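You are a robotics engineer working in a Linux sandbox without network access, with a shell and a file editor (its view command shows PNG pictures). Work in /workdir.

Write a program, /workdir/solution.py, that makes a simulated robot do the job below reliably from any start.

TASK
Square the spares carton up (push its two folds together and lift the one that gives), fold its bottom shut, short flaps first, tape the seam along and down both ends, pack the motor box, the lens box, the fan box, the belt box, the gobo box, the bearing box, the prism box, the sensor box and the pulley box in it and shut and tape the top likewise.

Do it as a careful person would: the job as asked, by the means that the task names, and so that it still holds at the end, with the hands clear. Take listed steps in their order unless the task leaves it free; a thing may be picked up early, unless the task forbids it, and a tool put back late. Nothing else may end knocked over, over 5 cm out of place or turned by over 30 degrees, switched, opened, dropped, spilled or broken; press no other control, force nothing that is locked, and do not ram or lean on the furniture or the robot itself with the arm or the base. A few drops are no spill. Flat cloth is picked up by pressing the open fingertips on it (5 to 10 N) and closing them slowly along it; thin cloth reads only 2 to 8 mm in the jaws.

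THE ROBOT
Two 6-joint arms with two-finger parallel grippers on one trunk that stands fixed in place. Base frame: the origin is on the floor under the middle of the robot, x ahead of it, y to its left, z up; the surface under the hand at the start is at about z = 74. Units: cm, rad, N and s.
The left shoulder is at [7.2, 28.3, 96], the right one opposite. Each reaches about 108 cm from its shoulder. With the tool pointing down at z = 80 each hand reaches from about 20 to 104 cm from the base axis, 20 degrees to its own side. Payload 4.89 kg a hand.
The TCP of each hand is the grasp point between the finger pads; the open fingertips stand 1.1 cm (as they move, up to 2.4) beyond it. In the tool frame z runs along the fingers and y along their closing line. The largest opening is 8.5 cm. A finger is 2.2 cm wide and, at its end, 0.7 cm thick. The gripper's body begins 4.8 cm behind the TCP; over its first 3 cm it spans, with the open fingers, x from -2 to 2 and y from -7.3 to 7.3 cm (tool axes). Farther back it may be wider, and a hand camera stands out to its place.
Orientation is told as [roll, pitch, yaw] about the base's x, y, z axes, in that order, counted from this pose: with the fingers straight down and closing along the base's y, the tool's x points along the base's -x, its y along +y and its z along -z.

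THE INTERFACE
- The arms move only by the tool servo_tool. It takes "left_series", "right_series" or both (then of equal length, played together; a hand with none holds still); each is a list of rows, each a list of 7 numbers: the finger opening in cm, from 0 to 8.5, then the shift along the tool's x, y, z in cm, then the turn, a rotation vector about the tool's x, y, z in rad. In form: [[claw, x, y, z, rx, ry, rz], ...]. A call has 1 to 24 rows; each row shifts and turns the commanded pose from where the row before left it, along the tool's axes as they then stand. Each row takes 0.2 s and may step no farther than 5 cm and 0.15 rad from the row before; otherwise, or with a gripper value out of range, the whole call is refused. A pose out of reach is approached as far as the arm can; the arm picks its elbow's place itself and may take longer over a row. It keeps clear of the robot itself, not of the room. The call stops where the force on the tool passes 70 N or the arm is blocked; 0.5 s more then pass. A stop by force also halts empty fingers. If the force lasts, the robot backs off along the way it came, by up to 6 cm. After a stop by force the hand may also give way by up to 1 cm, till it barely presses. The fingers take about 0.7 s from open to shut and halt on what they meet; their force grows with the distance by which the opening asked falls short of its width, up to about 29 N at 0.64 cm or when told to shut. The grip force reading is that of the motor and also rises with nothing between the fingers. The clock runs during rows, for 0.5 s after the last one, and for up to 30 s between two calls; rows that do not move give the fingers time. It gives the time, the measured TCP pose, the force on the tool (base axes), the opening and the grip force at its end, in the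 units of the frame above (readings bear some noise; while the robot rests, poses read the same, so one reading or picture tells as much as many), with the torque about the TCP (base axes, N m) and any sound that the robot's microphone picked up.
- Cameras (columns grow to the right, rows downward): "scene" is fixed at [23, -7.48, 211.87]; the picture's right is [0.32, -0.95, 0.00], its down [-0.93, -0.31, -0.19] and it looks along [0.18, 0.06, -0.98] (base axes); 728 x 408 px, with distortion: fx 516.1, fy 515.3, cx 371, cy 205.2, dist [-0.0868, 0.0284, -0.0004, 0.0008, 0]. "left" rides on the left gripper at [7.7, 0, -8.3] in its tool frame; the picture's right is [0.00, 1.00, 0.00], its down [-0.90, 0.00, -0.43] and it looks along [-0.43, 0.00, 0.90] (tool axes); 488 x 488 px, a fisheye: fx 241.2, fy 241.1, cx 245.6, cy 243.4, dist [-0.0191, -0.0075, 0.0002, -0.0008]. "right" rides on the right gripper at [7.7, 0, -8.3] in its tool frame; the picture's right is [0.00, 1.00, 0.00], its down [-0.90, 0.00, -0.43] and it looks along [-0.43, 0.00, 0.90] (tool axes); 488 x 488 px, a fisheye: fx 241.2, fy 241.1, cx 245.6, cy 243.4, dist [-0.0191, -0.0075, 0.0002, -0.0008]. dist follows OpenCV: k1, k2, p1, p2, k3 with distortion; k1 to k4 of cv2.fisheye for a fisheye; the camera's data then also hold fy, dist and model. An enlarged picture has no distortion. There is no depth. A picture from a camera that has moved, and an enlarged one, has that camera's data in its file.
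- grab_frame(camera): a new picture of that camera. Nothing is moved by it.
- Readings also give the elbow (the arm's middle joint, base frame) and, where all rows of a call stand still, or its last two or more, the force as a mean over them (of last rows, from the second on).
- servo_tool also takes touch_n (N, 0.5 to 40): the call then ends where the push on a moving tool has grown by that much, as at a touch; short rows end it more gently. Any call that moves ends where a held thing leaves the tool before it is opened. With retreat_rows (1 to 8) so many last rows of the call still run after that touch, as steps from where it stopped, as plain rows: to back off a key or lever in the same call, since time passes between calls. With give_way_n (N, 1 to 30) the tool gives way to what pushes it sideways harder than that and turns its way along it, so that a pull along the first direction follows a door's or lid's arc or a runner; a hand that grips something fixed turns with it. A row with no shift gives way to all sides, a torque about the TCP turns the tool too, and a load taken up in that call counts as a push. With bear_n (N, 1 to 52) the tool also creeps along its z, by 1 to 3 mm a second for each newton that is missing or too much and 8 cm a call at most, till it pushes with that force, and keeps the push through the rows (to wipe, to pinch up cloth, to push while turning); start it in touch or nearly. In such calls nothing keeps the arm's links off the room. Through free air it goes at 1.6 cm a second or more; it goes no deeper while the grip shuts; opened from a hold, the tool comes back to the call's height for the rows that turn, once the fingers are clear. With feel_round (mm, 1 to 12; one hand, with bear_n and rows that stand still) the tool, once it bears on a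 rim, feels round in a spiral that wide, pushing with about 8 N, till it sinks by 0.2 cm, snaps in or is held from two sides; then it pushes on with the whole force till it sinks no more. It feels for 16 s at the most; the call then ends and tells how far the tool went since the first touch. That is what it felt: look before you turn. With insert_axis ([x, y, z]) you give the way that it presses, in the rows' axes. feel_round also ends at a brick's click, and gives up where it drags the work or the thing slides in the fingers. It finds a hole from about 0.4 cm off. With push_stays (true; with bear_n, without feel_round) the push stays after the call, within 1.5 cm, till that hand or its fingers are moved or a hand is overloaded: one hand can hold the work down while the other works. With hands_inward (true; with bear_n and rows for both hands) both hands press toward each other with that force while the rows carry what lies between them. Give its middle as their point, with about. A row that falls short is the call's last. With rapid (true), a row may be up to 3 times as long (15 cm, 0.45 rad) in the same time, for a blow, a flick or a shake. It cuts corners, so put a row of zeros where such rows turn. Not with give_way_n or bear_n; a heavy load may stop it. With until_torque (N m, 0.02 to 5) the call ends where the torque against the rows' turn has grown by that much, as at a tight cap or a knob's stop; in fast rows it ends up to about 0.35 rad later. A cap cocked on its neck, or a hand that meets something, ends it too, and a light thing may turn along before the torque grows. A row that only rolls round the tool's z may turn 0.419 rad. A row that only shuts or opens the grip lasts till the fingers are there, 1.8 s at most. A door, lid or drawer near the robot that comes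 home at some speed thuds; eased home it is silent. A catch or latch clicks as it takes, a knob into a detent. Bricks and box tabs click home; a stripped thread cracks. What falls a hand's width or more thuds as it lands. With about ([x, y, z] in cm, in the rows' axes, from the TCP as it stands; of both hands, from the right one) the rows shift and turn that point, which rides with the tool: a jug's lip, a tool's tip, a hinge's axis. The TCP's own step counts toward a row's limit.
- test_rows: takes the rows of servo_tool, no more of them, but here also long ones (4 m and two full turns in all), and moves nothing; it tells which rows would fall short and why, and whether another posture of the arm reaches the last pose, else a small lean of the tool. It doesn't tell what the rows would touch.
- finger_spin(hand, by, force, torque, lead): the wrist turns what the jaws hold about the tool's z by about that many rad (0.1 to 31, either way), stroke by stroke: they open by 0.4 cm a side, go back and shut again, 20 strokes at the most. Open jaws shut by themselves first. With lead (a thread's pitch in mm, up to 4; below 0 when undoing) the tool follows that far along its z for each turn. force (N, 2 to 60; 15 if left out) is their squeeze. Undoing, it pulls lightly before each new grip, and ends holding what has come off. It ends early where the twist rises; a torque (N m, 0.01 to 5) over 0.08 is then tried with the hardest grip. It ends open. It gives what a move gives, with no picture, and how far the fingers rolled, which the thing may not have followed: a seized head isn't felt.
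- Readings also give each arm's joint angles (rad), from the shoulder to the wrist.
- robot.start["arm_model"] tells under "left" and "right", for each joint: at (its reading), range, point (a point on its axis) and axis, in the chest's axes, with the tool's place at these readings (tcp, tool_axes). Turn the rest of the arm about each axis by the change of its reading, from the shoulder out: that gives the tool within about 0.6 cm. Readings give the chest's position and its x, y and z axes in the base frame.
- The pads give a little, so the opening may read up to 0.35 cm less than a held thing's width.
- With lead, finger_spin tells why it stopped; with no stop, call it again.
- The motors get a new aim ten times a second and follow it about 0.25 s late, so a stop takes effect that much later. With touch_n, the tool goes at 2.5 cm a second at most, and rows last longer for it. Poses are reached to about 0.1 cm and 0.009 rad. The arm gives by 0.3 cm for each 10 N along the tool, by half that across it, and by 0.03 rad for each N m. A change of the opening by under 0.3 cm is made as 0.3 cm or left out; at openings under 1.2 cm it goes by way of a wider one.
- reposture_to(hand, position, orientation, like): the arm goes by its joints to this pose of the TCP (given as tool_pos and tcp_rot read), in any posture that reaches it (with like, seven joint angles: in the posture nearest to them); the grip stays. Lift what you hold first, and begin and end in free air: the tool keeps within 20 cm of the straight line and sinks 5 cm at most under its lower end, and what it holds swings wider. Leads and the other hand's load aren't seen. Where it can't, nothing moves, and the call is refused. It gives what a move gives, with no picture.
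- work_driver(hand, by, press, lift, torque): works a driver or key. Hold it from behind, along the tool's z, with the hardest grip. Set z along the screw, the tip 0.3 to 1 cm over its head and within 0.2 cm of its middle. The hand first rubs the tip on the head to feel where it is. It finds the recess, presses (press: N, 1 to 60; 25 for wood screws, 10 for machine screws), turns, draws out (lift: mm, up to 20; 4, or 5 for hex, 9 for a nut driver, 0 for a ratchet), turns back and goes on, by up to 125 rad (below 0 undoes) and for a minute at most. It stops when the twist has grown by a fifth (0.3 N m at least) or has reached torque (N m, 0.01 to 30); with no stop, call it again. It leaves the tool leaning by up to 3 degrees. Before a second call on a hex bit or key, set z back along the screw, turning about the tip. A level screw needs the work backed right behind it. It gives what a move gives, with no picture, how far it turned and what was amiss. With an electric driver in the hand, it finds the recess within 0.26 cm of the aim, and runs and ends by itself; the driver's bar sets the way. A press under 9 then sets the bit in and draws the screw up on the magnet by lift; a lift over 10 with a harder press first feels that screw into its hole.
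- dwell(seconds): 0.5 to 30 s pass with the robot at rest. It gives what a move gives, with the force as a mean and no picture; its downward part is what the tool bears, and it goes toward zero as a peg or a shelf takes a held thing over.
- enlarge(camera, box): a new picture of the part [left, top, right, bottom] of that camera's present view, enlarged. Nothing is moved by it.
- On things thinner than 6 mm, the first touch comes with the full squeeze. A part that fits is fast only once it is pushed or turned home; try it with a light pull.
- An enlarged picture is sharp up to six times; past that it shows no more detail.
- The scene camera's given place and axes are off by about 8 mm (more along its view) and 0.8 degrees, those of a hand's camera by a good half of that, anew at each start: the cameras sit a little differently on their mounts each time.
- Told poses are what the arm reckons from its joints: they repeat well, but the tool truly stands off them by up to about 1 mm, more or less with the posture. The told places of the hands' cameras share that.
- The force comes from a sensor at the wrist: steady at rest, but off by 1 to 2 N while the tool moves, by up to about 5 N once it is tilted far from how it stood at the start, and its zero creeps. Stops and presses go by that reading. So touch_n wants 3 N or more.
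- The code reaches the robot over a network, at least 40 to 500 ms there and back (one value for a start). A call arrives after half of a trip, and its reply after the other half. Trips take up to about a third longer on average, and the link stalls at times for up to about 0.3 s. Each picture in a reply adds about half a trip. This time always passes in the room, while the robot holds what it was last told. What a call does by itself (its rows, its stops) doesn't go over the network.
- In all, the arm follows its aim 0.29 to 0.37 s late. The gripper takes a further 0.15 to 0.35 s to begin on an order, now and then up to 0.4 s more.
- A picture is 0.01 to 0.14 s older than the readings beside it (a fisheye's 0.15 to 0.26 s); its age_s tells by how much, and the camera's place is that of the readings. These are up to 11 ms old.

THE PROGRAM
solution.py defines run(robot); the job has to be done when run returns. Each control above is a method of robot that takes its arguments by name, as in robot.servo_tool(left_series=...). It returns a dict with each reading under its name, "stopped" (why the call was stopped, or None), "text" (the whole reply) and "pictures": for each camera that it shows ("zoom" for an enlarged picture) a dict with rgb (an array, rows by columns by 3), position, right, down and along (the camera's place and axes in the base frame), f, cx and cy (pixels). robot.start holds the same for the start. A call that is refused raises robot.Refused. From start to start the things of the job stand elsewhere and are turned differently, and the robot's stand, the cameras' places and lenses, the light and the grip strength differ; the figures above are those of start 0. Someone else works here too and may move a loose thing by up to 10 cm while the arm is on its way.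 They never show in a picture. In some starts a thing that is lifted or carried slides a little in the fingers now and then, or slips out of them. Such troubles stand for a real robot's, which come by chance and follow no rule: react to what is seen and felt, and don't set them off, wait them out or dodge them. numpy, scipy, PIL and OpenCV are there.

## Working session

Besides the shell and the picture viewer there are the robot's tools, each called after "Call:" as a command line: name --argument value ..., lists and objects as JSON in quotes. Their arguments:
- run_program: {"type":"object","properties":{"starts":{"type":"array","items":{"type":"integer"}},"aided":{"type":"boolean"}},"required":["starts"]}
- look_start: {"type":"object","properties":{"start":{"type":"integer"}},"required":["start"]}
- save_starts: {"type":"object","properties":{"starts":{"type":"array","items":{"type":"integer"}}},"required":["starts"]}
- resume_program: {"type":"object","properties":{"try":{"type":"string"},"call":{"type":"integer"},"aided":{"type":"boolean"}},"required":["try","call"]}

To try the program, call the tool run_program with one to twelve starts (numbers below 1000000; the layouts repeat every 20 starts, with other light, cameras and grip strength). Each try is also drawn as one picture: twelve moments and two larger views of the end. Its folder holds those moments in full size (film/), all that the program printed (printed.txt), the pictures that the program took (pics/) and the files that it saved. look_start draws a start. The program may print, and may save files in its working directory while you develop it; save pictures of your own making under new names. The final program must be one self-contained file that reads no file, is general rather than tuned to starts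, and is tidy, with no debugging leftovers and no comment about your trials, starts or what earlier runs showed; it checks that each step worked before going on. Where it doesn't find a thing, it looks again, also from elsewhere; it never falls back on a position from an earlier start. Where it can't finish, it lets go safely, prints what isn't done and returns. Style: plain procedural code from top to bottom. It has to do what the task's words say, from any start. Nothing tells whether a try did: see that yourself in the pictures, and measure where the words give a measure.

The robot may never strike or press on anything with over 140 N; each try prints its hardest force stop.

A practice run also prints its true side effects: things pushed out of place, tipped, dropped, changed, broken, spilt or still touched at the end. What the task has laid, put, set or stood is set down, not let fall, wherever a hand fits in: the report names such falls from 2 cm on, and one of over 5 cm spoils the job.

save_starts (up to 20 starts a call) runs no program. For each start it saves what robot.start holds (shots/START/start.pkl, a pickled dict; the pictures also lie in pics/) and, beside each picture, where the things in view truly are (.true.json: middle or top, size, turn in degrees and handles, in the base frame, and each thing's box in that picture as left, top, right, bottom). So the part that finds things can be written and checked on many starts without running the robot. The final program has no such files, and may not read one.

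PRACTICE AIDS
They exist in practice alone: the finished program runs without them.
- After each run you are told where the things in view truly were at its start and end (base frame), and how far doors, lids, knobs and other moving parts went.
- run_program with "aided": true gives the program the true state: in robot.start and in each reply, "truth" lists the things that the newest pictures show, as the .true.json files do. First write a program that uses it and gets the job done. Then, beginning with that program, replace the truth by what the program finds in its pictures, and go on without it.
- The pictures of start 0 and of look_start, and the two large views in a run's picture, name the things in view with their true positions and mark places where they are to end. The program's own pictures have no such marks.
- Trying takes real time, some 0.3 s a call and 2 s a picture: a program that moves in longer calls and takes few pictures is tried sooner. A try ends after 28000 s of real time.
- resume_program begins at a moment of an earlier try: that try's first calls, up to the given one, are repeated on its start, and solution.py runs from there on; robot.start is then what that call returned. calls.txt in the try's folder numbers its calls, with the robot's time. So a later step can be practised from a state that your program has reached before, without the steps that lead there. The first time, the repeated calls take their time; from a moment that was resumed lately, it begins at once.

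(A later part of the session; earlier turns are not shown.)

```bash
cd /workdir/dev; python3 lg.py 064 220; ls ../runs | tail -30
```

```text
##### 064_start100 END #653
    pick:14 slide_flat:1 push_folds:1 turn_carton:6 look_at_carton:12 look_at_gun:2 fold_long_flaps:2 tape_seam:2 put_in:9
    rips [4, 1, 7, 1, 0, 3, 0, 3, 2, 7, 1, 0, 3, 0] snaps 2 tape [0.5, 0.65]
##### 064_start102 END #684
     search_boxes() #47 -> {'motor': (array([69.75,  3.17,  0.79]), (4.6, 4.6, 3.6)), 'lens': (array([78.63,  9.71,  2.61]), (4.2, 4.2, 3.2)), 'fan': (array([46.08, 18.08, 18.69]), (4.5, 4.5, 2.4)), 'belt': (array([55.67, 1
   #102 SHORT t187 L [81.9 -5.4 94.5] [-0.7 -0.9 -0.4] 4.48 R [ 48.  -53.8 104. ] [-0.3  0.  -0.2] 8.53   the left hand fell short {'left': array([84.2, -7.1, 94.5])} [0.408, 1.267, 0.0, 0.047, 1.312, 1.573, -0.55]
   #381 SHORT t711 L [73.5 24.1 95.3] [-0.1 -0.1  0.2] 5.96 R [ 45.1 -42.1 121.4] [-2.3  0.3  1.1] 5.92   the left hand fell short {'left': array([73.1, 24.7, 95.3])} [0.065, 0.532, 0.0, 1.379, 1.913, 1.567, -0.909]
    pick:15 slide_flat:1 push_folds:1 turn_carton:6 look_at_carton:12 look_at_gun:2 fold_long_flaps:2 tape_seam:2 put_in:9
    rips [4, 1, 7, 1, 0, 3, 0, 4, 1, 7, 1, 0, 3, 0] snaps 2 tape [0.28, 0.63]
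##### 064_start104 END #772
   #31 servo t58 L [43.  32.  76.4] [-2.  -0.5  2.9] 0.0 R [ 55.4 -22.1  95.7] [-1.  -0.6  0.2] 8.53 stopped in row 18 (left hand): the force on the tool passed its limit at 70 N (the readings are from after the stop); the 
     pick('prism', 0) #45 -> None
     search_boxes() #64 -> {'motor': (array([ 64.71,   5.54, -12.72]), (4.6, 4.6, 3.6)), 'lens': (array([ 59.88,  19.62, -33.95]), (4.2, 4.2, 3.2)), 'fan': (array([ 78.79,  19.87, -56.06]), (4.5, 4.5, 2.4)), 'belt': (array(
        -> False [ 0.    0.    0.    0.01  0.01  0.02  0.43  0.81  0.83  0.82  0.82 -0.   -0.   -0.    0.    0.77  0.75  0.74  0.16]
   #579 servo t1222 L [54.4 35.9 93.2] [-0.2 -0.7 -1.3] 0.0 R [ 45.2 -41.7 121.4] [ 1.   0.1 -1. ] 6.05 stopped in row 4 (left hand): the held thing left the tool;  
        -> False 
   #771 SHORT t1609 L [64.1  3.8 96.7] [ 0.8 -0.5 -0.4] 6.95 R [ 63.  -33.3 104.3] [-0.2  0.  -6.1] 2.21   the right hand fell short {} [-0.499, 0.091, 0.0, 2.14, 0.661, -0.475, 0.232]
   TROUBLE #771 a move was stopped: the right hand fell short go:173 < tape_seam:1163 < seal:1191 < shut_top:1305 < run:1323 < run:1424
    pick:15 slide_flat:1 push_folds:1 turn_carton:6 look_at_carton:13 look_at_gun:3 fold_long_flaps:3 tape_seam:2 put_in:10
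    rips [2, 1, 3, 0, 0, 0, 0, 4, 1, 7, 1, 0, 3, 0, 4, 1, 7, 1, 0, 3, 0] snaps 4 tape [0.0, 0.49]
##### 064_start106 END #663
    pick:17 slide_flat:1 push_folds:1 turn_carton:6 look_at_carton:12 look_at_gun:2 fold_long_flaps:2 tape_seam:2 put_in:9
    rips [3, 2, 8, 0, 0, 3, 0, 1, 1, 1, 1, 0, 1, 1] snaps 3 tape [0.48, 0.61]
##### 064_start107 
   #76 SHORT t148 L [ 55.6 -32.2  95.6] [-1.  -0.2 -0.2] 5.29 R [ 48.  -53.9 103.9] [0.3 0.5 0. ] 8.53   the left hand fell short {'left': array([ 51.5, -53.1,  94.5])} [0.829, 1.253, 0.0, 0.047, 1.306, 1.567, -0.129]
   #79 SHORT t152 L [ 54.9 -33.   95.2] [-1.2  0.1 -0.6] 6.01 R [ 48.  -53.9 103.9] [0.2 0.1 0. ] 8.53   the left hand fell short {'left': array([ 46.4, -47.1,  81.2])} [0.841, 1.272, 0.0, 0.019, 1.3, 1.567, -0.115]
   #80 SHORT t153 L [ 54.8 -32.9  96.1] [-0.7  0.1 -0.6] 6.01 R [ 48.  -53.9 103.9] [0.  0.1 0.2] 8.53   the left hand fell short {} [0.843, 1.257, 0.0, 0.03, 1.3, 1.569, -0.115]
   TROUBLE #80 a move was stopped: the left hand fell short go:173 < raise_hands:537 < pick:721 < clear_space:751 < make_room:825
   #81 SHORT t154 L [ 54.8 -32.8  97.2] [-0.7 -0.5 -0.6] 6.01 R [ 48.  -54.  104.6] [ 0.1  0.2 -0.1] 8.53   the left hand fell short {} [0.84, 1.248, 0.0, 0.019, 1.288, 1.562, -0.117]
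   TROUBLE #81 a move was stopped: the left hand fell short go:173 < raise_hands:537 < let_go_safely:1315 < run:1326 < run:1424 < <module>:74 < _run_code:88
   Traceback (most recent call last):
   Traceback (most recent call last):
##### 064_start108 END #769
   #43 servo t66 L [72.8 11.3 81. ] [-0.2  0.2 -0.6] 3.99 R [ 47.9 -54.  103.9] [ 0.  -0.2 -0.1] 8.53 stopped in row 4 (left hand): the held thing left the tool;  
     pick('belt', 0) #57 -> None
     search_boxes() #76 -> {'motor': (array([53.58,  5.37, 22.25]), (4.6, 4.6, 3.6)), 'lens': (array([57.54, 33.25, 26.11]), (4.2, 4.2, 3.2)), 'fan': (array([ 54.88,  18.33, -30.06]), (4.5, 4.5, 2.4)), 'belt': (array([ 66.2
     press('left', 26) #245 -> -2.2700994153167144
   #464 servo t797 L [62.   4.1 96.5] [ 0.5  0.1 -0.6] 0.0 R [ 45.2 -42.2 121.4] [-0.6 -0.5 -0.4] 6.01 stopped in row 4 (left hand): the held thing left the tool;  thud
        -> False 
     pick('belt', 30) #477 -> None
     tip_flat('belt',) #477 -> None
        -> False 
   #524 servo t902 L [ 50.  -14.3  96.7] [ 0.  -0.5 -0.3] 0.0 R [ 45.2 -42.2 121.4] [-1.  -0.9 -0.6] 6.01 stopped in row 8 (left hand): the held thing left the tool;  thud
        -> False 
     search_boxes() #574 -> {'bearing': (array([ 46.75, -39.5 ,  33.33]), (3.4, 3.4, 2.8)), 'prism': (array([62.67, 22.54, 33.82]), (4.0, 4.0, 3.0)), 'sensor': (array([ 73.13,  24.42, -26.07]), (3.2, 5.0, 2.0)), 'pulley': (
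   #575 SHORT t971 L [ 52.4 -33.3  98.3] [ 0.   0.1 -0.3] 0.0 R [ 45.2 -42.2 121.4] [-1.2 -0.4 -0.8] 6.01   the left hand fell short {'left': array([ 51.2, -45.8,  94.4])} [0.902, 1.22, 0.0, 0.054, 1.295, 1.702, 0.602]
   #578 SHORT t973 L [ 51.1 -36.3  97.2] [ 0.2  0.2 -0.9] 0.0 R [ 45.2 -42.2 121.4] [-1.2 -0.4 -1. ] 6.01   the left hand fell short {'left': array([ 49.6, -39.5,  95.8])} [0.944, 1.21, 0.0, 0.127, 1.421, 1.738, 0.782]
    pick:18 slide_flat:1 push_folds:1 turn_carton:6 look_at_carton:12 look_at_gun:2 fold_long_flaps:2 tape_seam:2 put_in:12
    rips [4, 1, 7, 1, 0, 3, 0, 4, 1, 8, 0, 0, 3, 0] snaps 2 tape [0.56, 0.63]
##### 064_start109 END #690
    pick:16 slide_flat:1 push_folds:1 turn_carton:6 look_at_carton:12 look_at_gun:2 fold_long_flaps:2 tape_seam:2 put_in:9
    rips [4, 1, 7, 2, 0, 3, 0, 4, 1, 7, 2, 0, 3, 0] snaps 2 tape [0.55, 0.63]
##### 064_start110 
   #102 SHORT t189 L [ 48.7 -36.4  95.7] [1.4 0.  0.8] 5.81 R [ 48.  -54.  103.9] [ 0.3 -0.3 -0.5] 8.53   the left hand fell short {'left': array([ 44.7, -68.3,  94.5])} [0.922, 1.264, 0.0, 0.021, 1.29, 1.573, -0.037]
   #105 SHORT t192 L [ 48.7 -36.7  95.8] [0.8 0.5 0.7] 5.81 R [ 48.  -54.  103.9] [-0.1 -0.5 -0.5] 8.53   the left hand fell short {'left': array([ 43.1, -62. ,  95.9])} [0.925, 1.258, 0.0, 0.035, 1.309, 1.574, -0.016]
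   #108 SHORT t194 L [ 48.6 -36.5  96.9] [-0.1  0.1  0.7] 5.81 R [ 48.  -54.  103.9] [-0.2 -0.5 -0.3] 8.53   the left hand fell short {} [0.923, 1.251, 0.0, 0.021, 1.29, 1.573, -0.017]
   TROUBLE #108 a move was stopped: the left hand fell short go:173 < raise_hands:537 < tour:548 < search_boxes:599 < locate:707 < clear_space:751
   #109 SHORT t195 L [ 48.5 -36.3  97.8] [0.9 0.6 0.2] 5.81 R [ 48.  -54.  104.6] [ 0.   0.7 -0.2] 8.53   the left hand fell short {} [0.923, 1.239, 0.0, 0.023, 1.286, 1.573, -0.017]
   TROUBLE #109 a move was stopped: the left hand fell short go:173 < raise_hands:537 < let_go_safely:1315 < run:1326 < run:1424 < <module>:74 < _run_code:88
   Traceback (most recent call last):
     File "solution.py", line 599, in search_boxes
   Traceback (most recent call last):
##### 064_start111 END #787
     press('left', 26) #227 -> -0.7853727029486415
        -> False [ 0.01  0.02  0.   -0.    0.02  0.02  0.01  0.21  0.91  0.91  0.88 -0.    0.01  0.    0.17  0.77  0.74  0.74  0.71]
    pick:16 slide_flat:1 push_folds:1 turn_carton:6 look_at_carton:14 look_at_gun:3 fold_long_flaps:3 tape_seam:3 put_in:9
    rips [4, 1, 2, 0, 0, 0, 1, 4, 1, 7, 1, 0, 3, 0, 4, 1, 7, 1, 0, 3, 0] snaps 4 tape [0.0, 0.51, 0.71]
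##### 064_start112 END #695
     search_boxes() #47 -> {'motor': (array([73.  ,  5.58, 38.94]), (4.6, 4.6, 3.6)), 'lens': (array([52.88, -1.5 , 10.45]), (4.2, 4.2, 3.2)), 'fan': (array([47.42,  9.96, 32.5 ]), (4.5, 4.5, 2.4)), 'belt': (array([ 65.63, 
    pick:16 slide_flat:1 push_folds:1 turn_carton:6 look_at_carton:12 look_at_gun:2 fold_long_flaps:2 tape_seam:2 put_in:9
    rips [4, 1, 7, 1, 0, 3, 0, 4, 1, 7, 1, 0, 3, 0] snaps 2 tape [0.5, 0.62]
##### 064_start113 END #449
     press('left', 26) #204 -> -1.580470602328164
     close_in(10.9, 14) #376 -> None
     close_in(10.9, 14) #392 -> None
     close_in(10.9, 14) #408 -> None
     close_in(10.9, 14) #424 -> None
     close_in(10.9, 14) #440 -> None
   TROUBLE #448 the carton could not be turned stand_carton:950 < turn_upright:1299 < run:1323 < run:1424 < <module>:74 < _run_code:88
    pick:5 slide_flat:1 push_folds:1 turn_carton:12 look_at_carton:15 look_at_gun:1 fold_long_flaps:1 tape_seam:1 put_in:0
    rips [3, 2, 7, 1, 0, 3, 0] snaps 1 tape [0.58]
##### 064_start114 END #616
   #615 SHORT t1135 L [64.2  4.6 96.7] [ 0.4 -0.2 -0.1] 6.95 R [ 63.1 -32.5 104.2] [ 1.9  3.2 -0.6] 2.21   the right hand fell short {} [-0.478, 0.091, 0.0, 2.142, 0.651, -0.499, 0.225]
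   TROUBLE #615 a move was stopped: the right hand fell short go:173 < tape_seam:1163 < seal:1191 < shut_top:1305 < run:1323 < run:1424
    pick:13 slide_flat:1 push_folds:1 turn_carton:6 look_at_carton:11 look_at_gun:2 fold_long_flaps:2 tape_seam:1 put_in:9
    rips [4, 1, 8, 2, 0, 3, 0, 3, 2, 7, 2, 0, 2, 0] snaps 3 tape [0.49]
048_start1
049_start1
050_start1
051_start1
052_start1
053_start1
054_start1
055_start1
056_start1
057_start1
058_start1
059_start1
059_start3
059_start5
060_start5
061_start5
062_start5
063_start5
064_start100
064_start102
064_start104
064_start106
064_start107
064_start108
064_start109
064_start110
064_start111
064_start112
064_start113
064_start114
```

```bash
cd /workdir/runs; for s in 104 111; do echo "### $s"; grep -n -E "roll #|snap|take_gun|tape_seam|look_at_gun|put_gun" 064_start$s/log.txt | cut -c1-520 | head -16; done; echo; echo "### 106"; grep -n -E "roll #|snap" 064_start106/log.txt | cut -c1-420 | tail -9
```

```text
### 104
34:  look_at_gun() #209 -> [ 62.12 -42.61 -11.45]
35:== take_gun1 at #214 t473 mine [ 50.63 -14.19 -54.37] true [44.5, -18.6, 86.4] -53.0 90 in [50.6, -14.0, 90.6] -53.0 bbf=90 bw=92 fbf=90 lbf=90 lw=88 rbf=90 rw=88
37:     roll #232 2.35 11.3,-5.6@110:0.7/1.9 11.3,-5.6@110:1.1/1.6 11.3,-5.6@110:2.5/1.2 11.3,-5.6@110:3.6/1.0 11.3,-5.6@110:3.9/0.9 11.3,-5.6@110:4.0/0.8 11.3,-4.9@110:3.9/0.7 11.3,-4.2@110:4.4/0.6 11.3,-3.5@110:4.2/0.5 11.3,-2.8@110:4.0/0.3 11.3,-2.2@110:4.0/0.2 11.3,-1.5@110:4.6/0.1r 11.3,-0.8@110:4.7/0.1 11.3,-0.1@110:4.2/-0.0r 11.3,0.6@110:3.8/-0.2
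38:     roll #242 2.25 10.6,0.0@70:0.4/1.9 10.6,0.0@70:0.2/1.6 10.6,0.0@70:6.7/1.5 10.4,0.0@70:6.4/1.4 10.0,0.0@70:7.0/1.4 9.0,0.0@70:11.4/1.4 8.0,0.0@70:9.4/1.4r
39:#251 servo t532 L [ 61.2   2.  104. ] [-0.6 -0.5  0.1] 6.89 R [ 43.2  -3.6 111.3] [-0.7 -2.2  1.5] 2.21  snap
40:     roll #251 2.21 6.5,0.0@66:9.6/1.5r 4.5,0.0@66:10.8/1.5r 2.0,0.0@66:8.0/1.5r -0.5,0.0@66:7.5/1.4 -3.0,0.0@66:6.8/1.4 -5.5,0.0@66:6.6/1.3 -8.0,0.0@66:8.1/1.3s
41:     roll #252 2.21 -10.0,0.0@50:4.0/1.2
43:     roll #260 2.21 -11.0,0.0@30:2.6/1.1
44:     roll #269 2.21 -11.3,-1.0@5:0.4/2.0 -11.3,-1.0@5:0.7/1.7 -11.3,-1.0@5:-0.1/1.4 -11.3,-1.0@5:0.2/1.1 -11.3,-1.0@5:5.8/0.9 -11.3,-1.3@5:5.7/0.9
45:     roll #270 2.25 -11.3,-5.6@25:2.8/0.9
46:== tape_seam1 at #276 t585 mine [ 50.63 -14.19 -54.37] true [44.1, -18.9, 86.4] -53.0 90 in [50.2, -14.3, 90.6] -53.0 bbf=90 bw=92 fbf=90 lbf=90 lw=88 rbf=90 rw=88
47:== put_gun_back1 at #281 t603 mine [ 50.63 -14.19 -54.37] true [44.1, -18.9, 86.4] -53.0 90 in [50.2, -14.3, 90.6] -53.0 bbf=90 bw=92 fbf=90 lbf=90 lw=88 rbf=90 rw=88
56:  look_at_gun() #316 -> [ 62.2  -42.53 -10.85]
57:== take_gun2 at #321 t687 mine [ 50.43 -14.51 -54.26] true [44.2, -18.9, 86.4] -53.0 90 in [50.3, -14.4, 90.6] -53.0 bbf=90 bw=92 fbf=90 lbf=90 lw=88 rbf=90 rw=88
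59:     roll #339 2.35 11.3,-5.6@110:0.5/1.9 11.3,-5.6@110:2.3/1.6 11.3,-5.6@110:3.0/1.3 11.3,-5.6@110:4.8/1.1 11.3,-5.6@110:4.4/1.1 11.3,-5.6@110:5.1/1.0 11.3,-4.9@110:4.1/0.9 11.3,-4.2@110:3.4/0.7r 11.3,-3.5@110:4.0/0.6r 11.3,-2.8@110:4.3/0.5 11.3,-2.2@110:4.5/0.4 11.3,-1.5@110:4.5/0.3 11.3,-0.8@110:4.8/0.3r 11.3,-0.1@110:4.0/0.2 11.3,0.6@110:3.8/0.0r
60:     roll #350 2.21 10.6,0.0@70:-0.4/1.9 10.6,0.0@70:0.2/1.6 10.6,0.0@70:-0.2/1.3 10.6,0.0@70:7.4/1.2 10.4,0.0@70:7.2/1.2 10.0,0.0@70:7.2/1.1 9.0,0.0@70:8.8/1.1 8.0,0.0@70:8.5/1.1r
### 111
37:  look_at_gun() #219 -> [ 59.62 -63.45  26.66]
38:== take_gun1 at #225 t460 mine [ 51.2  -15.07 -55.72] true [44.8, -19.4, 86.4] -55.0 90 in [51.1, -15.0, 90.6] -55.0 bbf=90 bw=92 fbf=90 lbf=90 lw=88 rbf=90 rw=88
40:     roll #243 2.23 11.3,-5.6@110:0.0/1.9 11.3,-5.6@110:1.9/1.6 11.3,-5.6@110:3.7/1.3 11.3,-5.6@110:5.1/1.3 11.3,-5.6@110:4.6/1.2 11.3,-4.9@110:4.2/1.1 11.3,-4.2@110:4.5/1.1r 11.3,-3.5@110:4.8/1.0r 11.3,-2.8@110:5.1/1.0 11.3,-2.2@110:4.7/0.9 11.3,-1.5@110:5.5/0.9r 11.3,-0.8@110:5.3/0.9 11.3,-0.1@110:4.4/0.8 11.3,0.6@110:3.7/0.6r
41:     roll #254 2.21 10.6,0.0@70:0.5/1.9 10.6,0.0@70:0.3/1.6 10.6,0.0@70:0.3/1.3 10.6,0.0@70:7.1/1.2 10.4,0.0@70:9.0/1.2 10.0,0.0@70:8.4/1.2 9.0,0.0@70:10.0/1.2 8.0,0.0@70:10.4/1.2r
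42:#263 servo t513 L [ 62.1   0.9 104. ] [-0.3  0.1  0. ] 7.08 R [ 44.   -4.4 111.1] [-0.4 -3.7  2.3] 2.21  snap
43:     roll #263 2.21 6.5,0.0@66:9.1/1.3r 4.5,0.0@66:10.2/1.3r 2.0,0.0@66:8.5/1.3 -0.5,0.0@66:10.2/1.3 -3.0,0.0@66:9.4/1.3 -5.5,0.0@66:9.6/1.3 -8.0,0.0@66:8.4/1.3s
44:     roll #264 2.21 -10.0,0.0@50:4.7/1.3
46:     roll #271 2.21 -11.0,0.0@30:4.0/1.2
47:     roll #279 2.21 -11.3,-1.0@5:0.2/2.0 -11.3,-1.0@5:-0.2/1.7 -11.3,-1.0@5:0.4/1.4 -11.3,-1.0@5:4.5/1.2 -11.3,-1.3@5:4.6/1.2
48:     roll #280 2.21 -11.3,-5.6@25:2.9/1.1r
49:#284 servo t552 L [ 65.4   3.1 104. ] [0.2 0.6 0. ] 7.04 R [ 38.6   3.5 114.4] [-1.3 -1.9 -6.2] 2.21  snap
50:== tape_seam1 at #286 t558 mine [ 51.2  -15.07 -55.72] true [44.3, -19.7, 86.4] -55.0 90 in [50.6, -15.3, 90.6] -55.0 bbf=90 bw=92 fbf=90 lbf=90 lw=88 rbf=90 rw=88
51:== put_gun_back1 at #292 t576 mine [ 51.2  -15.07 -55.72] true [44.3, -19.7, 86.4] -55.0 90 in [50.6, -15.3, 90.6] -55.0 bbf=90 bw=92 fbf=90 lbf=90 lw=88 rbf=90 rw=88
60:  look_at_gun() #327 -> [ 63.68 -61.22  27.8 ]
61:== take_gun2 at #333 t651 mine [ 50.87 -15.46 -55.2 ] true [44.4, -19.7, 86.4] -55.0 90 in [50.7, -15.3, 90.6] -55.0 bbf=90 bw=92 fbf=90 lbf=90 lw=88 rbf=90 rw=88
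63:     roll #351 2.23 11.3,-5.6@110:-0.5/1.9 11.3,-5.6@110:1.5/1.6 11.3,-5.6@110:2.9/1.3 11.3,-5.6@110:4.6/1.1 11.3,-5.6@110:4.6/1.1 11.3,-5.6@110:5.3/1.0 11.3,-4.9@110:4.2/0.9r 11.3,-4.2@110:4.7/0.9 11.3,-3.5@110:4.8/0.8r 11.3,-2.8@110:5.3/0.8 11.3,-2.2@110:5.0/0.8 11.3,-1.5@110:5.8/0.8r 11.3,-0.8@110:4.5/0.7 11.3,-0.1@110:5.2/0.7r 11.3,0.6@110:0.6/0.4

### 106
117:#614 servo t1076 L [45.9 -9.3 85.2] [-9.1 -0.2 23.6] 7.4 R [ 62.1 -32.7  96.7] [ 2.3 -0.8 -5.9] 2.23  snap, rip
118:     roll #614 2.23 11.3,-4.8@110:0.1/1.9 11.3,-4.8@110:1.0/1.6 11.3,-4.8@110:2.6/1.3 11.3,-4.8@110:4.0/1.1r 11.3,-4.8@110:4.4/1.0 11.3,-4.8@110:4.2/0.9 11.3,-4.2@110:4.3/0.8s
119:     roll #622 2.2 10.6,0.0@70:0.3/1.9 10.6,0.0@70:0.3/1.6 10.6,0.0@70:2.7/1.4 10.6,0.0@70:11.6/1.3r 10.4,0.0@70:10.4/1.4
120:     roll #625 2.2 6.5,0.0@66:9.5/1.4r
122:     roll #626 2.2 -10.0,0.0@50:4.8/1.4r
124:     roll #633 2.2 -11.0,0.0@30:3.7/1.3
125:     roll #640 2.2 -11.3,-1.0@5:0.9/2.0 -11.3,-1.0@5:0.6/1.7 -11.3,-1.0@5:4.8/1.5r -11.3,-1.3@5:3.7/1.5
126:     roll #641 2.2 -11.3,-4.8@25:3.5/1.5r
127:#645 servo t1128 L [64.3  3.1 96.7] [-0.2 -0.5 -0.2] 6.97 R [ 37.4   3.5 107.2] [-0.3  3.5 -4.9] 2.2  snap
```

```bash
cd /workdir/runs; sed -n '/is_taped1/,$p' 064_start113/log.txt | cut -c1-260 | head -40; ls 064_start113 | grep -v '^q' | head -50
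```

```text
== is_taped1 at #296 t608 mine [ 50.64 -15.61 -56.07] true [44.3, -19.7, 86.4] -55.0 90 in [50.6, -15.3, 90.6] -55.0 bbf=90 bw=92 fbf=90 lbf=90 lw=88 rbf=90 rw=88
     -> True [0.77 0.77 0.79 0.76 0.69 0.65 0.64 0.63 0.64 0.69 0.7  0.59 0.58 0.59 0.61 0.78 0.74 0.77 0.75]
  close_in(10.9, 14) #300 -> 10.72016428499566
== turn_carton3 at #305 t631 mine [ 50. -15. -87.] true [42.4, -15.4, 86.4] -85.0 90 in [50.0, -14.8, 90.6] -85.0 bbf=90 bw=92 fbf=90 lbf=90 lw=88 rbf=90 rw=88
  look_at_carton() #310 -> 0
  close_in(10.9, 14) #313 -> 10.9
== turn_carton4 at #319 t663 mine [ 50. -15. -87.] true [50.3, -14.7, 89.5] -86.0 180 in [54.5, -14.5, 81.9] -86.0 bbf=90 bw=92 fbf=90 lbf=90 lw=88 rbf=90 rw=88
  look_at_carton() #324 -> 0
  close_in(10.9, 14) #328 -> 10.75793884616716
== turn_carton5 at #334 t698 mine [ 50. -15. -87.] true [53.2, -14.8, 79.0] -87.0 90 in [45.5, -15.1, 74.8] -87.0 bbf=90 bw=92 fbf=90 lbf=90 lw=88 rbf=90 rw=88
  look_at_carton() #339 -> 0
  close_in(10.9, 14) #343 -> 10.792850228944845
== turn_carton6 at #349 t731 mine [ 50. -15. -87.] true [43.4, -15.3, 74.2] -86.0 0 in [39.2, -15.5, 81.8] -86.0 bbf=90 bw=92 fbf=90 lbf=90 lw=88 rbf=90 rw=88
  look_at_carton() #354 -> 1
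  close_in(10.9, 14) #357 -> 10.9
== turn_carton7 at #363 t764 mine [ 50. -15. -87.] true [43.4, -15.3, 74.2] -86.0 0 in [51.1, -14.8, 90.6] -89.0 bbf=90 bw=92 fbf=90 lbf=90 lw=88 rbf=90 rw=88
  look_at_carton() #368 -> 1
  close_in(10.9, 14) #376 -> None
== turn_carton8 at #379 t790 mine [ 50.96 -15.14 -88.6 ] true [43.4, -15.2, 86.4] -88.0 90 in [51.1, -15.0, 90.6] -88.0 bbf=90 bw=92 fbf=90 lbf=90 ltf=7 lw=88 rbf=90 rtf=7 rw=88
  look_at_carton() #384 -> 0
  close_in(10.9, 14) #392 -> None
== turn_carton9 at #395 t817 mine [ 51.   -14.8  -88.56] true [43.4, -14.9, 86.4] -87.0 90 in [51.0, -14.6, 90.6] -87.0 bbf=90 bw=92 fbf=90 lbf=90 ltf=10 lw=88 rbf=90 rtf=10 rw=88
  look_at_carton() #400 -> 0
  close_in(10.9, 14) #408 -> None
== turn_carton10 at #411 t844 mine [ 50.94 -14.78 -87.38] true [43.3, -15.0, 86.4] -87.0 90 in [50.9, -14.5, 90.6] -87.0 bbf=90 bw=92 fbf=90 lbf=90 ltf=11 lw=88 rbf=90 rtf=11 rw=88
  look_at_carton() #416 -> 0
  close_in(10.9, 14) #424 -> None
== turn_carton11 at #427 t871 mine [ 50.84 -14.75 -86.7 ] true [43.2, -15.1, 86.4] -86.0 90 in [50.8, -14.5, 90.6] -86.0 bbf=90 bw=92 fbf=90 lbf=90 ltf=13 lw=88 rbf=90 rtf=11 rw=88
  look_at_carton() #432 -> 0
  close_in(10.9, 14) #440 -> None
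== turn_carton12 at #443 t898 mine [ 50.75 -14.72 -85.45] true [43.0, -15.2, 86.4] -84.0 90 in [50.6, -14.4, 90.6] -84.0 bbf=90 bw=92 fbf=90 lbf=90 ltf=14 lw=88 rbf=90 rtf=11 rw=88
  look_at_carton() #448 -> 0
TROUBLE #448 the carton could not be turned stand_carton:950 < turn_upright:1299 < run:1323 < run:1424 < <module>:74 < _run_code:88
END #449
calls.txt
film
film.png
log.txt
pics
printed.txt
solution.py
state_fold_long_flaps1.pkl
state_fold_short_flaps1.pkl
state_is_taped1.pkl
state_make_room1.pkl
state_put_gun_back1.pkl
state_square_up1.pkl
state_stand_carton1.pkl
state_survey1.pkl
state_take_gun1.pkl
state_tape_seam1.pkl
state_turn_carton1.pkl
state_turn_carton10.pkl
state_turn_carton11.pkl
state_turn_carton12.pkl
state_turn_carton2.pkl
state_turn_carton3.pkl
state_turn_carton4.pkl
state_turn_carton5.pkl
state_turn_carton6.pkl
state_turn_carton7.pkl
state_turn_carton8.pkl
state_turn_carton9.pkl
```

```bash
cd /workdir/runs; for d in 064_start*; do echo "## $d"; grep -E "^== (fold_long_flaps|take_gun|tape_seam)" $d/log.txt | sed -E 's/true .* in /in /' | cut -c1-170; grep -E "roll #.* 6.5,0.0" $d/log.txt | cut -c1-220; done | head -120
```

```text
## 064_start100
== fold_long_flaps1 at #179 t335 mine [ 50.16 -15.05 -53.67] in [51.1, -14.9, 90.6] -54.0 bbf=90 bw=92 fbf=90 lbf=90 lw=88 rbf=90 rw=88
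== take_gun1 at #199 t368 mine [ 51.02 -15.14 -54.58] in [51.1, -14.9, 90.6] -54.0 bbf=90 bw=92 fbf=90 lbf=90 lw=88 rbf=90 rw=88
== tape_seam1 at #276 t476 mine [ 51.02 -15.14 -54.58] in [50.6, -15.3, 90.6] -54.0 bbf=90 bw=92 fbf=90 lbf=90 lw=88 rbf=90 rw=88
== fold_long_flaps2 at #541 t971 mine [ 50.1  -14.98 -53.79] in [50.0, -14.9, 74.8] -55.0 bbf=90 btf=90 bw=92 fbf=90 ftf=85 lbf=90 ltf=90 lw=88 rbf=90 rtf=90 rw=88
== take_gun2 at #561 t1004 mine [ 49.93 -15.19 -55.03] in [50.0, -14.9, 74.8] -55.0 bbf=90 btf=90 bw=92 fbf=90 ftf=85 lbf=90 ltf=90 lw=88 rbf=90 rtf=90 rw=88
== tape_seam2 at #637 t1109 mine [ 49.93 -15.19 -55.03] in [50.1, -14.9, 74.8] -55.0 bbf=90 btf=90 bw=92 fbf=90 ftf=90 lbf=90 ltf=90 lw=88 rbf=90 rtf=90 rw=88
     roll #239 2.2 6.5,0.0@66:12.2/1.0r 4.5,0.0@66:12.6/1.1r 2.0,0.0@66:9.5/1.1r -0.5,0.0@66:8.7/1.1r -3.0,0.0@66:9.5/1.1r -5.5,0.0@66:8.3/1.1r -8.0,0.0@66:8.7/1.1r -9.5,0.0@66:8.7/1.1
     roll #600 2.2 6.5,0.0@66:10.8/0.9r 4.5,0.0@66:8.0/0.8r 2.0,0.0@66:11.1/0.9r -0.5,0.0@66:7.9/0.9r -3.0,0.0@66:7.6/0.8r -5.5,0.0@66:9.8/0.9r -8.0,0.0@66:10.3/0.9r -9.5,0.0@66:7.7/0.9
## 064_start102
== fold_long_flaps1 at #208 t410 mine [ 50.06 -15.03 -54.91] in [50.7, -15.0, 90.6] -55.0 bbf=90 bw=91 fbf=90 lbf=90 lw=89 rbf=90 rw=89
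== take_gun1 at #228 t448 mine [ 50.61 -15.24 -56.23] in [50.8, -15.1, 90.6] -55.0 bbf=90 bw=91 fbf=90 lbf=90 lw=89 rbf=90 rw=89
== tape_seam1 at #306 t564 mine [ 50.61 -15.24 -56.23] in [50.5, -15.3, 90.6] -55.0 bbf=90 bw=91 fbf=90 lbf=90 lw=89 rbf=90 rw=89
== fold_long_flaps2 at #570 t1084 mine [ 50.13 -15.1  -54.55] in [50.1, -15.0, 74.8] -55.0 bbf=90 btf=90 bw=91 fbf=90 ftf=87 lbf=90 ltf=90 lw=89 rbf=90 rtf=90 rw=89
== take_gun2 at #590 t1120 mine [ 50.01 -15.33 -55.45] in [50.1, -15.0, 74.8] -55.0 bbf=90 btf=90 bw=91 fbf=90 ftf=88 lbf=90 ltf=90 lw=89 rbf=90 rtf=90 rw=89
== tape_seam2 at #668 t1236 mine [ 50.01 -15.33 -55.45] in [50.2, -15.0, 74.8] -55.0 bbf=90 btf=90 bw=91 fbf=90 ftf=90 lbf=90 ltf=90 lw=89 rbf=90 rtf=90 rw=89
     roll #269 2.2 6.5,0.0@66:11.0/0.8r 4.5,0.0@66:11.0/0.8r 2.0,0.0@66:8.7/0.8r -0.5,0.0@66:9.0/0.8r -3.0,0.0@66:9.5/0.8r -5.5,0.0@66:9.0/0.8r -8.0,0.0@66:9.0/0.8r -9.5,0.0@66:9.6/0.8
     roll #631 2.2 6.5,0.0@66:10.6/0.7r 4.5,0.0@66:10.0/0.7r 2.0,0.0@66:9.9/0.8r -0.5,0.0@66:9.4/0.8r -3.0,0.0@66:6.8/0.7r -5.5,0.0@66:10.2/0.7r -8.0,0.0@66:9.9/0.8r -9.5,0.0@66:8.1/0.7
## 064_start104
== fold_long_flaps1 at #195 t435 mine [ 50.07 -14.45 -53.87] in [50.6, -14.0, 90.6] -53.0 bbf=90 bw=92 fbf=90 lbf=90 lw=88 rbf=90 rw=88
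== take_gun1 at #214 t473 mine [ 50.63 -14.19 -54.37] in [50.6, -14.0, 90.6] -53.0 bbf=90 bw=92 fbf=90 lbf=90 lw=88 rbf=90 rw=88
== tape_seam1 at #276 t585 mine [ 50.63 -14.19 -54.37] in [50.2, -14.3, 90.6] -53.0 bbf=90 bw=92 fbf=90 lbf=90 lw=88 rbf=90 rw=88
== fold_long_flaps2 at #302 t647 mine [ 50.44 -14.59 -53.77] in [50.3, -14.3, 90.6] -53.0 bbf=90 bw=92 fbf=90 lbf=90 lw=88 rbf=90 rw=88
== take_gun2 at #321 t687 mine [ 50.43 -14.51 -54.26] in [50.3, -14.4, 90.6] -53.0 bbf=90 bw=92 fbf=90 lbf=90 lw=88 rbf=90 rw=88
== tape_seam2 at #397 t820 mine [ 50.43 -14.51 -54.26] in [50.3, -14.5, 90.6] -53.0 bbf=90 bw=93 fbf=90 lbf=90 lw=87 rbf=90 rw=87
== fold_long_flaps3 at #679 t1445 mine [ 50.06 -14.36 -54.48] in [49.9, -14.2, 74.8] -55.0 bbf=90 btf=90 bw=92 fbf=90 ftf=86 lbf=90 ltf=90 lw=88 rbf=90 rtf=90 rw=88
== take_gun3 at #698 t1482 mine [ 49.94 -14.48 -55.52] in [49.9, -14.2, 74.8] -55.0 bbf=90 btf=90 bw=92 fbf=90 ftf=87 lbf=90 ltf=90 lw=88 rbf=90 rtf=90 rw=88
     roll #251 2.21 6.5,0.0@66:9.6/1.5r 4.5,0.0@66:10.8/1.5r 2.0,0.0@66:8.0/1.5r -0.5,0.0@66:7.5/1.4 -3.0,0.0@66:6.8/1.4 -5.5,0.0@66:6.6/1.3 -8.0,0.0@66:8.1/1.3s
     roll #360 2.25 6.5,0.0@66:10.5/1.1r 4.5,0.0@66:9.4/1.2r 2.0,0.0@66:8.0/1.1r -0.5,0.0@66:8.3/1.1r -3.0,0.0@66:9.4/1.1r -5.5,0.0@66:8.7/1.1r -8.0,0.0@66:9.3/1.1r -9.5,0.0@66:7.6/1.1
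     roll #737 2.21 6.5,0.0@66:9.9/1.3r 4.5,0.0@66:9.0/1.3r 2.0,0.0@66:9.3/1.3r -0.5,0.0@66:9.4/1.3r -3.0,0.0@66:9.6/1.3r -5.5,0.0@66:9.7/1.3r -8.0,0.0@66:8.1/1.3r -9.5,0.0@66:8.5/1.3
## 064_start106
== fold_long_flaps1 at #218 t408 mine [ 49.98 -15.02 -55.06] in [50.6, -14.7, 90.6] -55.0 bbf=90 bw=91 fbf=90 lbf=90 lw=89 rbf=90 rw=89
== take_gun1 at #238 t442 mine [ 50.61 -14.85 -56.08] in [50.7, -14.7, 90.6] -55.0 bbf=90 bw=91 fbf=90 lbf=90 lw=89 rbf=90 rw=89
== tape_seam1 at #316 t547 mine [ 50.61 -14.85 -56.08] in [50.4, -15.1, 90.6] -55.0 bbf=90 bw=91 fbf=90 lbf=90 lw=89 rbf=90 rw=89
== fold_long_flaps2 at #584 t1027 mine [ 50.07 -14.86 -55.7 ] in [50.1, -14.8, 74.8] -56.0 bbf=90 btf=90 bw=91 fbf=90 ftf=87 lbf=90 ltf=90 lw=89 rbf=90 rtf=90 rw=89
== take_gun2 at #604 t1062 mine [ 50.08 -15.06 -55.73] in [50.1, -14.8, 74.8] -56.0 bbf=90 btf=90 bw=91 fbf=90 ftf=89 lbf=90 ltf=90 lw=89 rbf=90 rtf=90 rw=89
== tape_seam2 at #647 t1135 mine [ 50.08 -15.06 -55.73] in [50.2, -14.8, 74.8] -56.0 bbf=90 btf=90 bw=91 fbf=90 ftf=90 lbf=90 ltf=90 lw=89 rbf=90 rtf=90 rw=89
     roll #279 2.2 6.5,0.0@66:10.7/1.2r 4.5,0.0@66:9.9/1.2r 2.0,0.0@66:7.9/1.2r -0.5,0.0@66:9.6/1.2r -3.0,0.0@66:8.5/1.2r -5.5,0.0@66:9.1/1.2r -8.0,0.0@66:9.6/1.2r -9.5,0.0@66:7.6/1.1r
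     roll #625 2.2 6.5,0.0@66:9.5/1.4r
## 064_start107
## 064_start108
== fold_long_flaps1 at #220 t394 mine [ 50.02 -15.12 -54.19] in [50.7, -14.7, 90.6] -54.0 bbf=90 bw=92 fbf=90 lbf=90 lw=88 rbf=90 rw=88
== take_gun1 at #240 t428 mine [ 50.78 -14.77 -55.  ] in [50.8, -14.7, 90.6] -54.0 bbf=90 bw=92 fbf=90 lbf=90 lw=88 rbf=90 rw=88
== tape_seam1 at #321 t540 mine [ 50.78 -14.77 -55.  ] in [50.3, -15.0, 90.6] -54.0 bbf=90 bw=92 fbf=90 lbf=90 lw=88 rbf=90 rw=88
== fold_long_flaps2 at #657 t1121 mine [ 50.07 -14.79 -54.68] in [49.9, -14.7, 74.8] -55.0 bbf=90 btf=90 bw=92 fbf=90 ftf=85 lbf=90 ltf=90 lw=88 rbf=90 rtf=90 rw=88
== take_gun2 at #677 t1155 mine [ 50.01 -14.89 -55.46] in [50.0, -14.7, 74.8] -55.0 bbf=90 btf=90 bw=92 fbf=90 ftf=85 lbf=90 ltf=90 lw=88 rbf=90 rtf=90 rw=88
== tape_seam2 at #753 t1262 mine [ 50.01 -14.89 -55.46] in [50.1, -14.7, 74.8] -56.0 bbf=90 btf=90 bw=92 fbf=90 ftf=90 lbf=90 ltf=90 lw=88 rbf=90 rtf=90 rw=88
     roll #283 2.21 6.5,0.0@66:10.4/1.1r 4.5,0.0@66:9.2/1.1r 2.0,0.0@66:9.1/1.1r -0.5,0.0@66:9.0/1.1r -3.0,0.0@66:9.3/1.1r -5.5,0.0@66:8.5/1.1r -8.0,0.0@66:9.5/1.1r -9.5,0.0@66:9.0/1.1
     roll #717 2.21 6.5,0.0@66:9.5/0.8r 4.5,0.0@66:8.5/0.8r 2.0,0.0@66:8.9/0.8r -0.5,0.0@66:8.6/0.8r -3.0,0.0@66:7.8/0.7r -5.5,0.0@66:11.5/0.8r -8.0,0.0@66:8.5/0.8r -9.5,0.0@66:8.4/0.8r
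## 064_start109
== fold_long_flaps1 at #209 t392 mine [ 50.22 -15.1  -55.34] in [51.2, -14.6, 90.6] -56.0 bbf=90 bw=92 fbf=90 lbf=90 lw=88 rbf=90 rw=87
== take_gun1 at #229 t425 mine [ 51.4  -14.94 -56.81] in [51.2, -14.6, 90.6] -56.0 bbf=90 bw=92 fbf=90 lbf=90 lw=88 rbf=90 rw=87
== tape_seam1 at #308 t536 mine [ 51.4  -14.94 -56.81] in [50.7, -15.0, 90.6] -55.0 bbf=90 bw=93 fbf=90 lbf=90 lw=87 rbf=90 rw=87
== fold_long_flaps2 at #575 t1037 mine [ 50.14 -14.99 -56.06] in [50.0, -14.7, 74.8] -56.0 bbf=90 btf=90 bw=92 fbf=90 ftf=84 lbf=90 ltf=90 lw=88 rbf=90 rtf=90 rw=88
== take_gun2 at #595 t1071 mine [ 50.21 -15.04 -56.37] in [50.0, -14.7, 74.8] -56.0 bbf=90 btf=90 bw=92 fbf=90 ftf=86 lbf=90 ltf=90 lw=88 rbf=90 rtf=90 rw=88
== tape_seam2 at #674 t1182 mine [ 50.21 -15.04 -56.37] in [50.1, -14.7, 74.8] -56.0 bbf=90 btf=90 bw=92 fbf=90 ftf=90 lbf=90 ltf=90 lw=87 rbf=90 rtf=90 rw=87
     roll #271 2.2 6.5,0.0@66:9.7/0.9r 4.5,0.0@66:8.8/0.9r 2.0,0.0@66:8.5/0.9r -0.5,0.0@66:10.1/0.9r -3.0,0.0@66:9.9/0.9r -5.5,0.0@66:8.5/0.9r -8.0,0.0@66:8.1/0.9r -9.5,0.0@66:10.4/0.9
     roll #636 2.2 6.5,0.0@66:8.8/0.8r 4.5,0.0@66:10.1/0.8r 2.0,0.0@66:9.8/0.8r -0.5,0.0@66:9.3/0.8r -3.0,0.0@66:9.8/0.9r -5.5,0.0@66:10.1/0.9r -8.0,0.0@66:10.5/0.9r -9.5,0.0@66:6.8/0.9
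## 064_start110
## 064_start111
== fold_long_flaps1 at #205 t422 mine [ 50.2  -15.08 -54.81] in [51.1, -14.9, 90.6] -55.0 bbf=90 bw=92 fbf=90 lbf=90 lw=88 rbf=90 rw=88
== take_gun1 at #225 t460 mine [ 51.2  -15.07 -55.72] in [51.1, -15.0, 90.6] -55.0 bbf=90 bw=92 fbf=90 lbf=90 lw=88 rbf=90 rw=88
== tape_seam1 at #286 t558 mine [ 51.2  -15.07 -55.72] in [50.6, -15.3, 90.6] -55.0 bbf=90 bw=92 fbf=90 lbf=90 lw=88 rbf=90 rw=88
== fold_long_flaps2 at #313 t614 mine [ 50.76 -15.48 -55.3 ] in [50.6, -15.3, 90.6] -55.0 bbf=90 bw=92 fbf=90 lbf=90 lw=88 rbf=90 rw=88
== take_gun2 at #333 t651 mine [ 50.87 -15.46 -55.2 ] in [50.7, -15.3, 90.6] -55.0 bbf=90 bw=92 fbf=90 lbf=90 lw=88 rbf=90 rw=88
== tape_seam2 at #410 t767 mine [ 50.87 -15.46 -55.2 ] in [50.7, -15.4, 90.6] -55.0 bbf=90 bw=92 fbf=90 lbf=90 lw=88 rbf=90 rw=88
== fold_long_flaps3 at #673 t1290 mine [ 50.13 -15.04 -55.08] in [49.9, -14.9, 74.8] -56.0 bbf=90 btf=90 bw=92 fbf=90 ftf=82 lbf=90 ltf=90 lw=88 rbf=90 rtf=90 rw=88
== take_gun3 at #693 t1328 mine [ 50.09 -15.09 -55.24] in [50.0, -14.9, 74.8] -56.0 bbf=90 btf=90 bw=92 fbf=90 ftf=85 lbf=90 ltf=90 lw=88 rbf=90 rtf=90 rw=88
== tape_seam3 at #771 t1447 mine [ 50.09 -15.09 -55.24] in [50.1, -14.9, 74.8] -56.0 bbf=90 btf=90 bw=92 fbf=90 ftf=90 lbf=90 ltf=90 lw=88 rbf=90 rtf=90 rw=88
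     roll #263 2.21 6.5,0.0@66:9.1/1.3r 4.5,0.0@66:10.2/1.3r 2.0,0.0@66:8.5/1.3 -0.5,0.0@66:10.2/1.3 -3.0,0.0@66:9.4/1.3 -5.5,0.0@66:9.6/1.3 -8.0,0.0@66:8.4/1.3s
     roll #373 2.21 6.5,0.0@66:11.8/0.9r 4.5,0.0@66:7.9/0.9r 2.0,0.0@66:9.3/0.9r -0.5,0.0@66:8.5/0.9r -3.0,0.0@66:9.4/0.9r -5.5,0.0@66:10.0/0.9r -8.0,0.0@66:9.4/1.0r -9.5,0.0@66:8.8/0.9
     roll #734 2.21 6.5,0.0@66:9.7/0.9r 4.5,0.0@66:9.1/0.9r 2.0,0.0@66:9.7/1.0r -0.5,0.0@66:9.1/1.0r -3.0,0.0@66:8.6/1.0r -5.5,0.0@66:10.2/1.0r -8.0,0.0@66:8.5/1.0r -9.5,0.0@66:9.5/1.0
## 064_start112
== fold_long_flaps1 at #218 t444 mine [ 50.17 -15.09 -54.43] in [51.0, -15.0, 90.6] -54.0 bbf=90 bw=91 fbf=90 lbf=90 lw=89 rbf=90 rw=89
== take_gun1 at #238 t483 mine [ 50.98 -15.16 -54.7 ] in [51.1, -15.0, 90.6] -54.0 bbf=90 bw=91 fbf=90 lbf=90 lw=89 rbf=90 rw=89
== tape_seam1 at #316 t602 mine [ 50.98 -15.16 -54.7 ] in [50.7, -15.4, 90.6] -54.0 bbf=90 bw=92 fbf=90 lbf=90 lw=88 rbf=90 rw=88
== fold_long_flaps2 at #580 t1136 mine [ 50.09 -15.   -54.9 ] in [50.0, -14.9, 74.8] -55.0 bbf=90 btf=90 bw=91 fbf=90 ftf=87 lbf=90 ltf=90 lw=89 rbf=90 rtf=90 rw=89
== take_gun2 at #600 t1175 mine [ 49.99 -15.12 -55.64] in [50.0, -14.9, 74.8] -56.0 bbf=90 btf=90 bw=91 fbf=90 ftf=88 lbf=90 ltf=90 lw=89 rbf=90 rtf=90 rw=89
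== tape_seam2 at #679 t1299 mine [ 49.99 -15.12 -55.64] in [50.1, -14.9, 74.8] -56.0 bbf=90 btf=90 bw=91 fbf=90 ftf=90 lbf=90 ltf=90 lw=88 rbf=90 rtf=90 rw=88
     roll #279 2.2 6.5,0.0@66:11.1/1.0r 4.5,0.0@66:9.3/1.0r 2.0,0.0@66:9.2/1.0r -0.5,0.0@66:8.2/1.0r -3.0,0.0@66:10.2/1.0r -5.5,0.0@66:9.0/1.0r -8.0,0.0@66:10.3/1.0r -9.5,0.0@66:8.8/1.0
     roll #642 2.2 6.5,0.0@66:9.5/0.9r 4.5,0.0@66:10.0/0.9r 2.0,0.0@66:10.0/0.9r -0.5,0.0@66:7.1/0.9r -3.0,0.0@66:8.8/0.9r -5.5,0.0@66:10.3/0.9r -8.0,0.0@66:9.3/0.9r -9.5,0.0@66:8.2/0.9
## 064_start113
== fold_long_flaps1 at #179 t397 mine [ 50.22 -15.16 -55.58] in [50.9, -15.0, 90.6] -55.0 bbf=90 bw=92 fbf=90 lbf=90 lw=88 rbf=90 rw=88
== take_gun1 at #199 t437 mine [ 51.1  -15.19 -56.14] in [51.0, -15.0, 90.6] -55.0 bbf=90 bw=92 fbf=90 lbf=90 lw=88 rbf=90 rw=88
== tape_seam1 at #280 t574 mine [ 51.1  -15.19 -56.14] in [50.6, -15.3, 90.6] -55.0 bbf=90 bw=92 fbf=90 lbf=90 lw=88 rbf=90 rw=88
     roll #243 2.21 6.5,0.0@66:9.6/1.0r 4.5,0.0@66:8.7/1.0r 2.0,0.0@66:7.7/1.0r -0.5,0.0@66:8.3/0.9r -3.0,0.0@66:8.2/0.9r -5.5,0.0@66:7.7/0.9r -8.0,0.0@66:8.4/0.9r -9.5,0.0@66:9.7/0.9
## 064_start114
== fold_long_flaps1 at #168 t332 mine [ 50.14 -13.65 -54.24] in [51.0, -13.4, 90.6] -54.0 bbf=90 bw=93 fbf=90 lbf=90 lw=88 rbf=90 rw=88
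== take_gun1 at #187 t364 mine [ 51.03 -13.7  -54.41] in [51.0, -13.4, 90.6] -54.0 bbf=90 bw=92 fbf=90 lbf=90 lw=88 rbf=90 rw=88
== tape_seam1 at #262 t481 mine [ 51.03 -13.7  -54.41] in [50.7, -13.7, 90.6] -54.0 bbf=90 bw=93 fbf=90 lbf=90 lw=87 rbf=90 rw=87
== fold_long_flaps2 at #524 t995 mine [ 50.16 -13.49 -55.13] in [49.9, -13.2, 74.8] -55.0 bbf=90 btf=90 bw=92 fbf=90 ftf=84 lbf=90 ltf=90 lw=88 rbf=90 rtf=90 rw=88
== take_gun2 at #543 t1027 mine [ 50.   -13.62 -55.65] in [50.0, -13.2, 74.8] -56.0 bbf=90 btf=90 bw=92 fbf=90 ftf=85 lbf=90 ltf=90 lw=88 rbf=90 rtf=90 rw=88
     roll #226 2.21 6.5,0.0@66:10.5/1.3r 4.5,0.0@66:9.3/1.3r 2.0,0.0@66:9.1/1.3r -0.5,0.0@66:9.0/1.3r -3.0,0.0@66:8.1/1.3r -5.5,0.0@66:10.2/1.3r -8.0,0.0@66:9.0/1.3r -9.5,0.0@66:7.2/1.2r
     roll #582 2.21 6.5,0.0@66:12.5/1.2r 4.5,0.0@66:7.7/1.2r 2.0,0.0@66:9.6/1.2r -0.5,0.0@66:9.6/1.2r -3.0,0.0@66:9.2/1.2r -5.5,0.0@66:10.0/1.2r -8.0,0.0@66:7.3/1.2r -9.5,0.0@66:9.9/1.2
```

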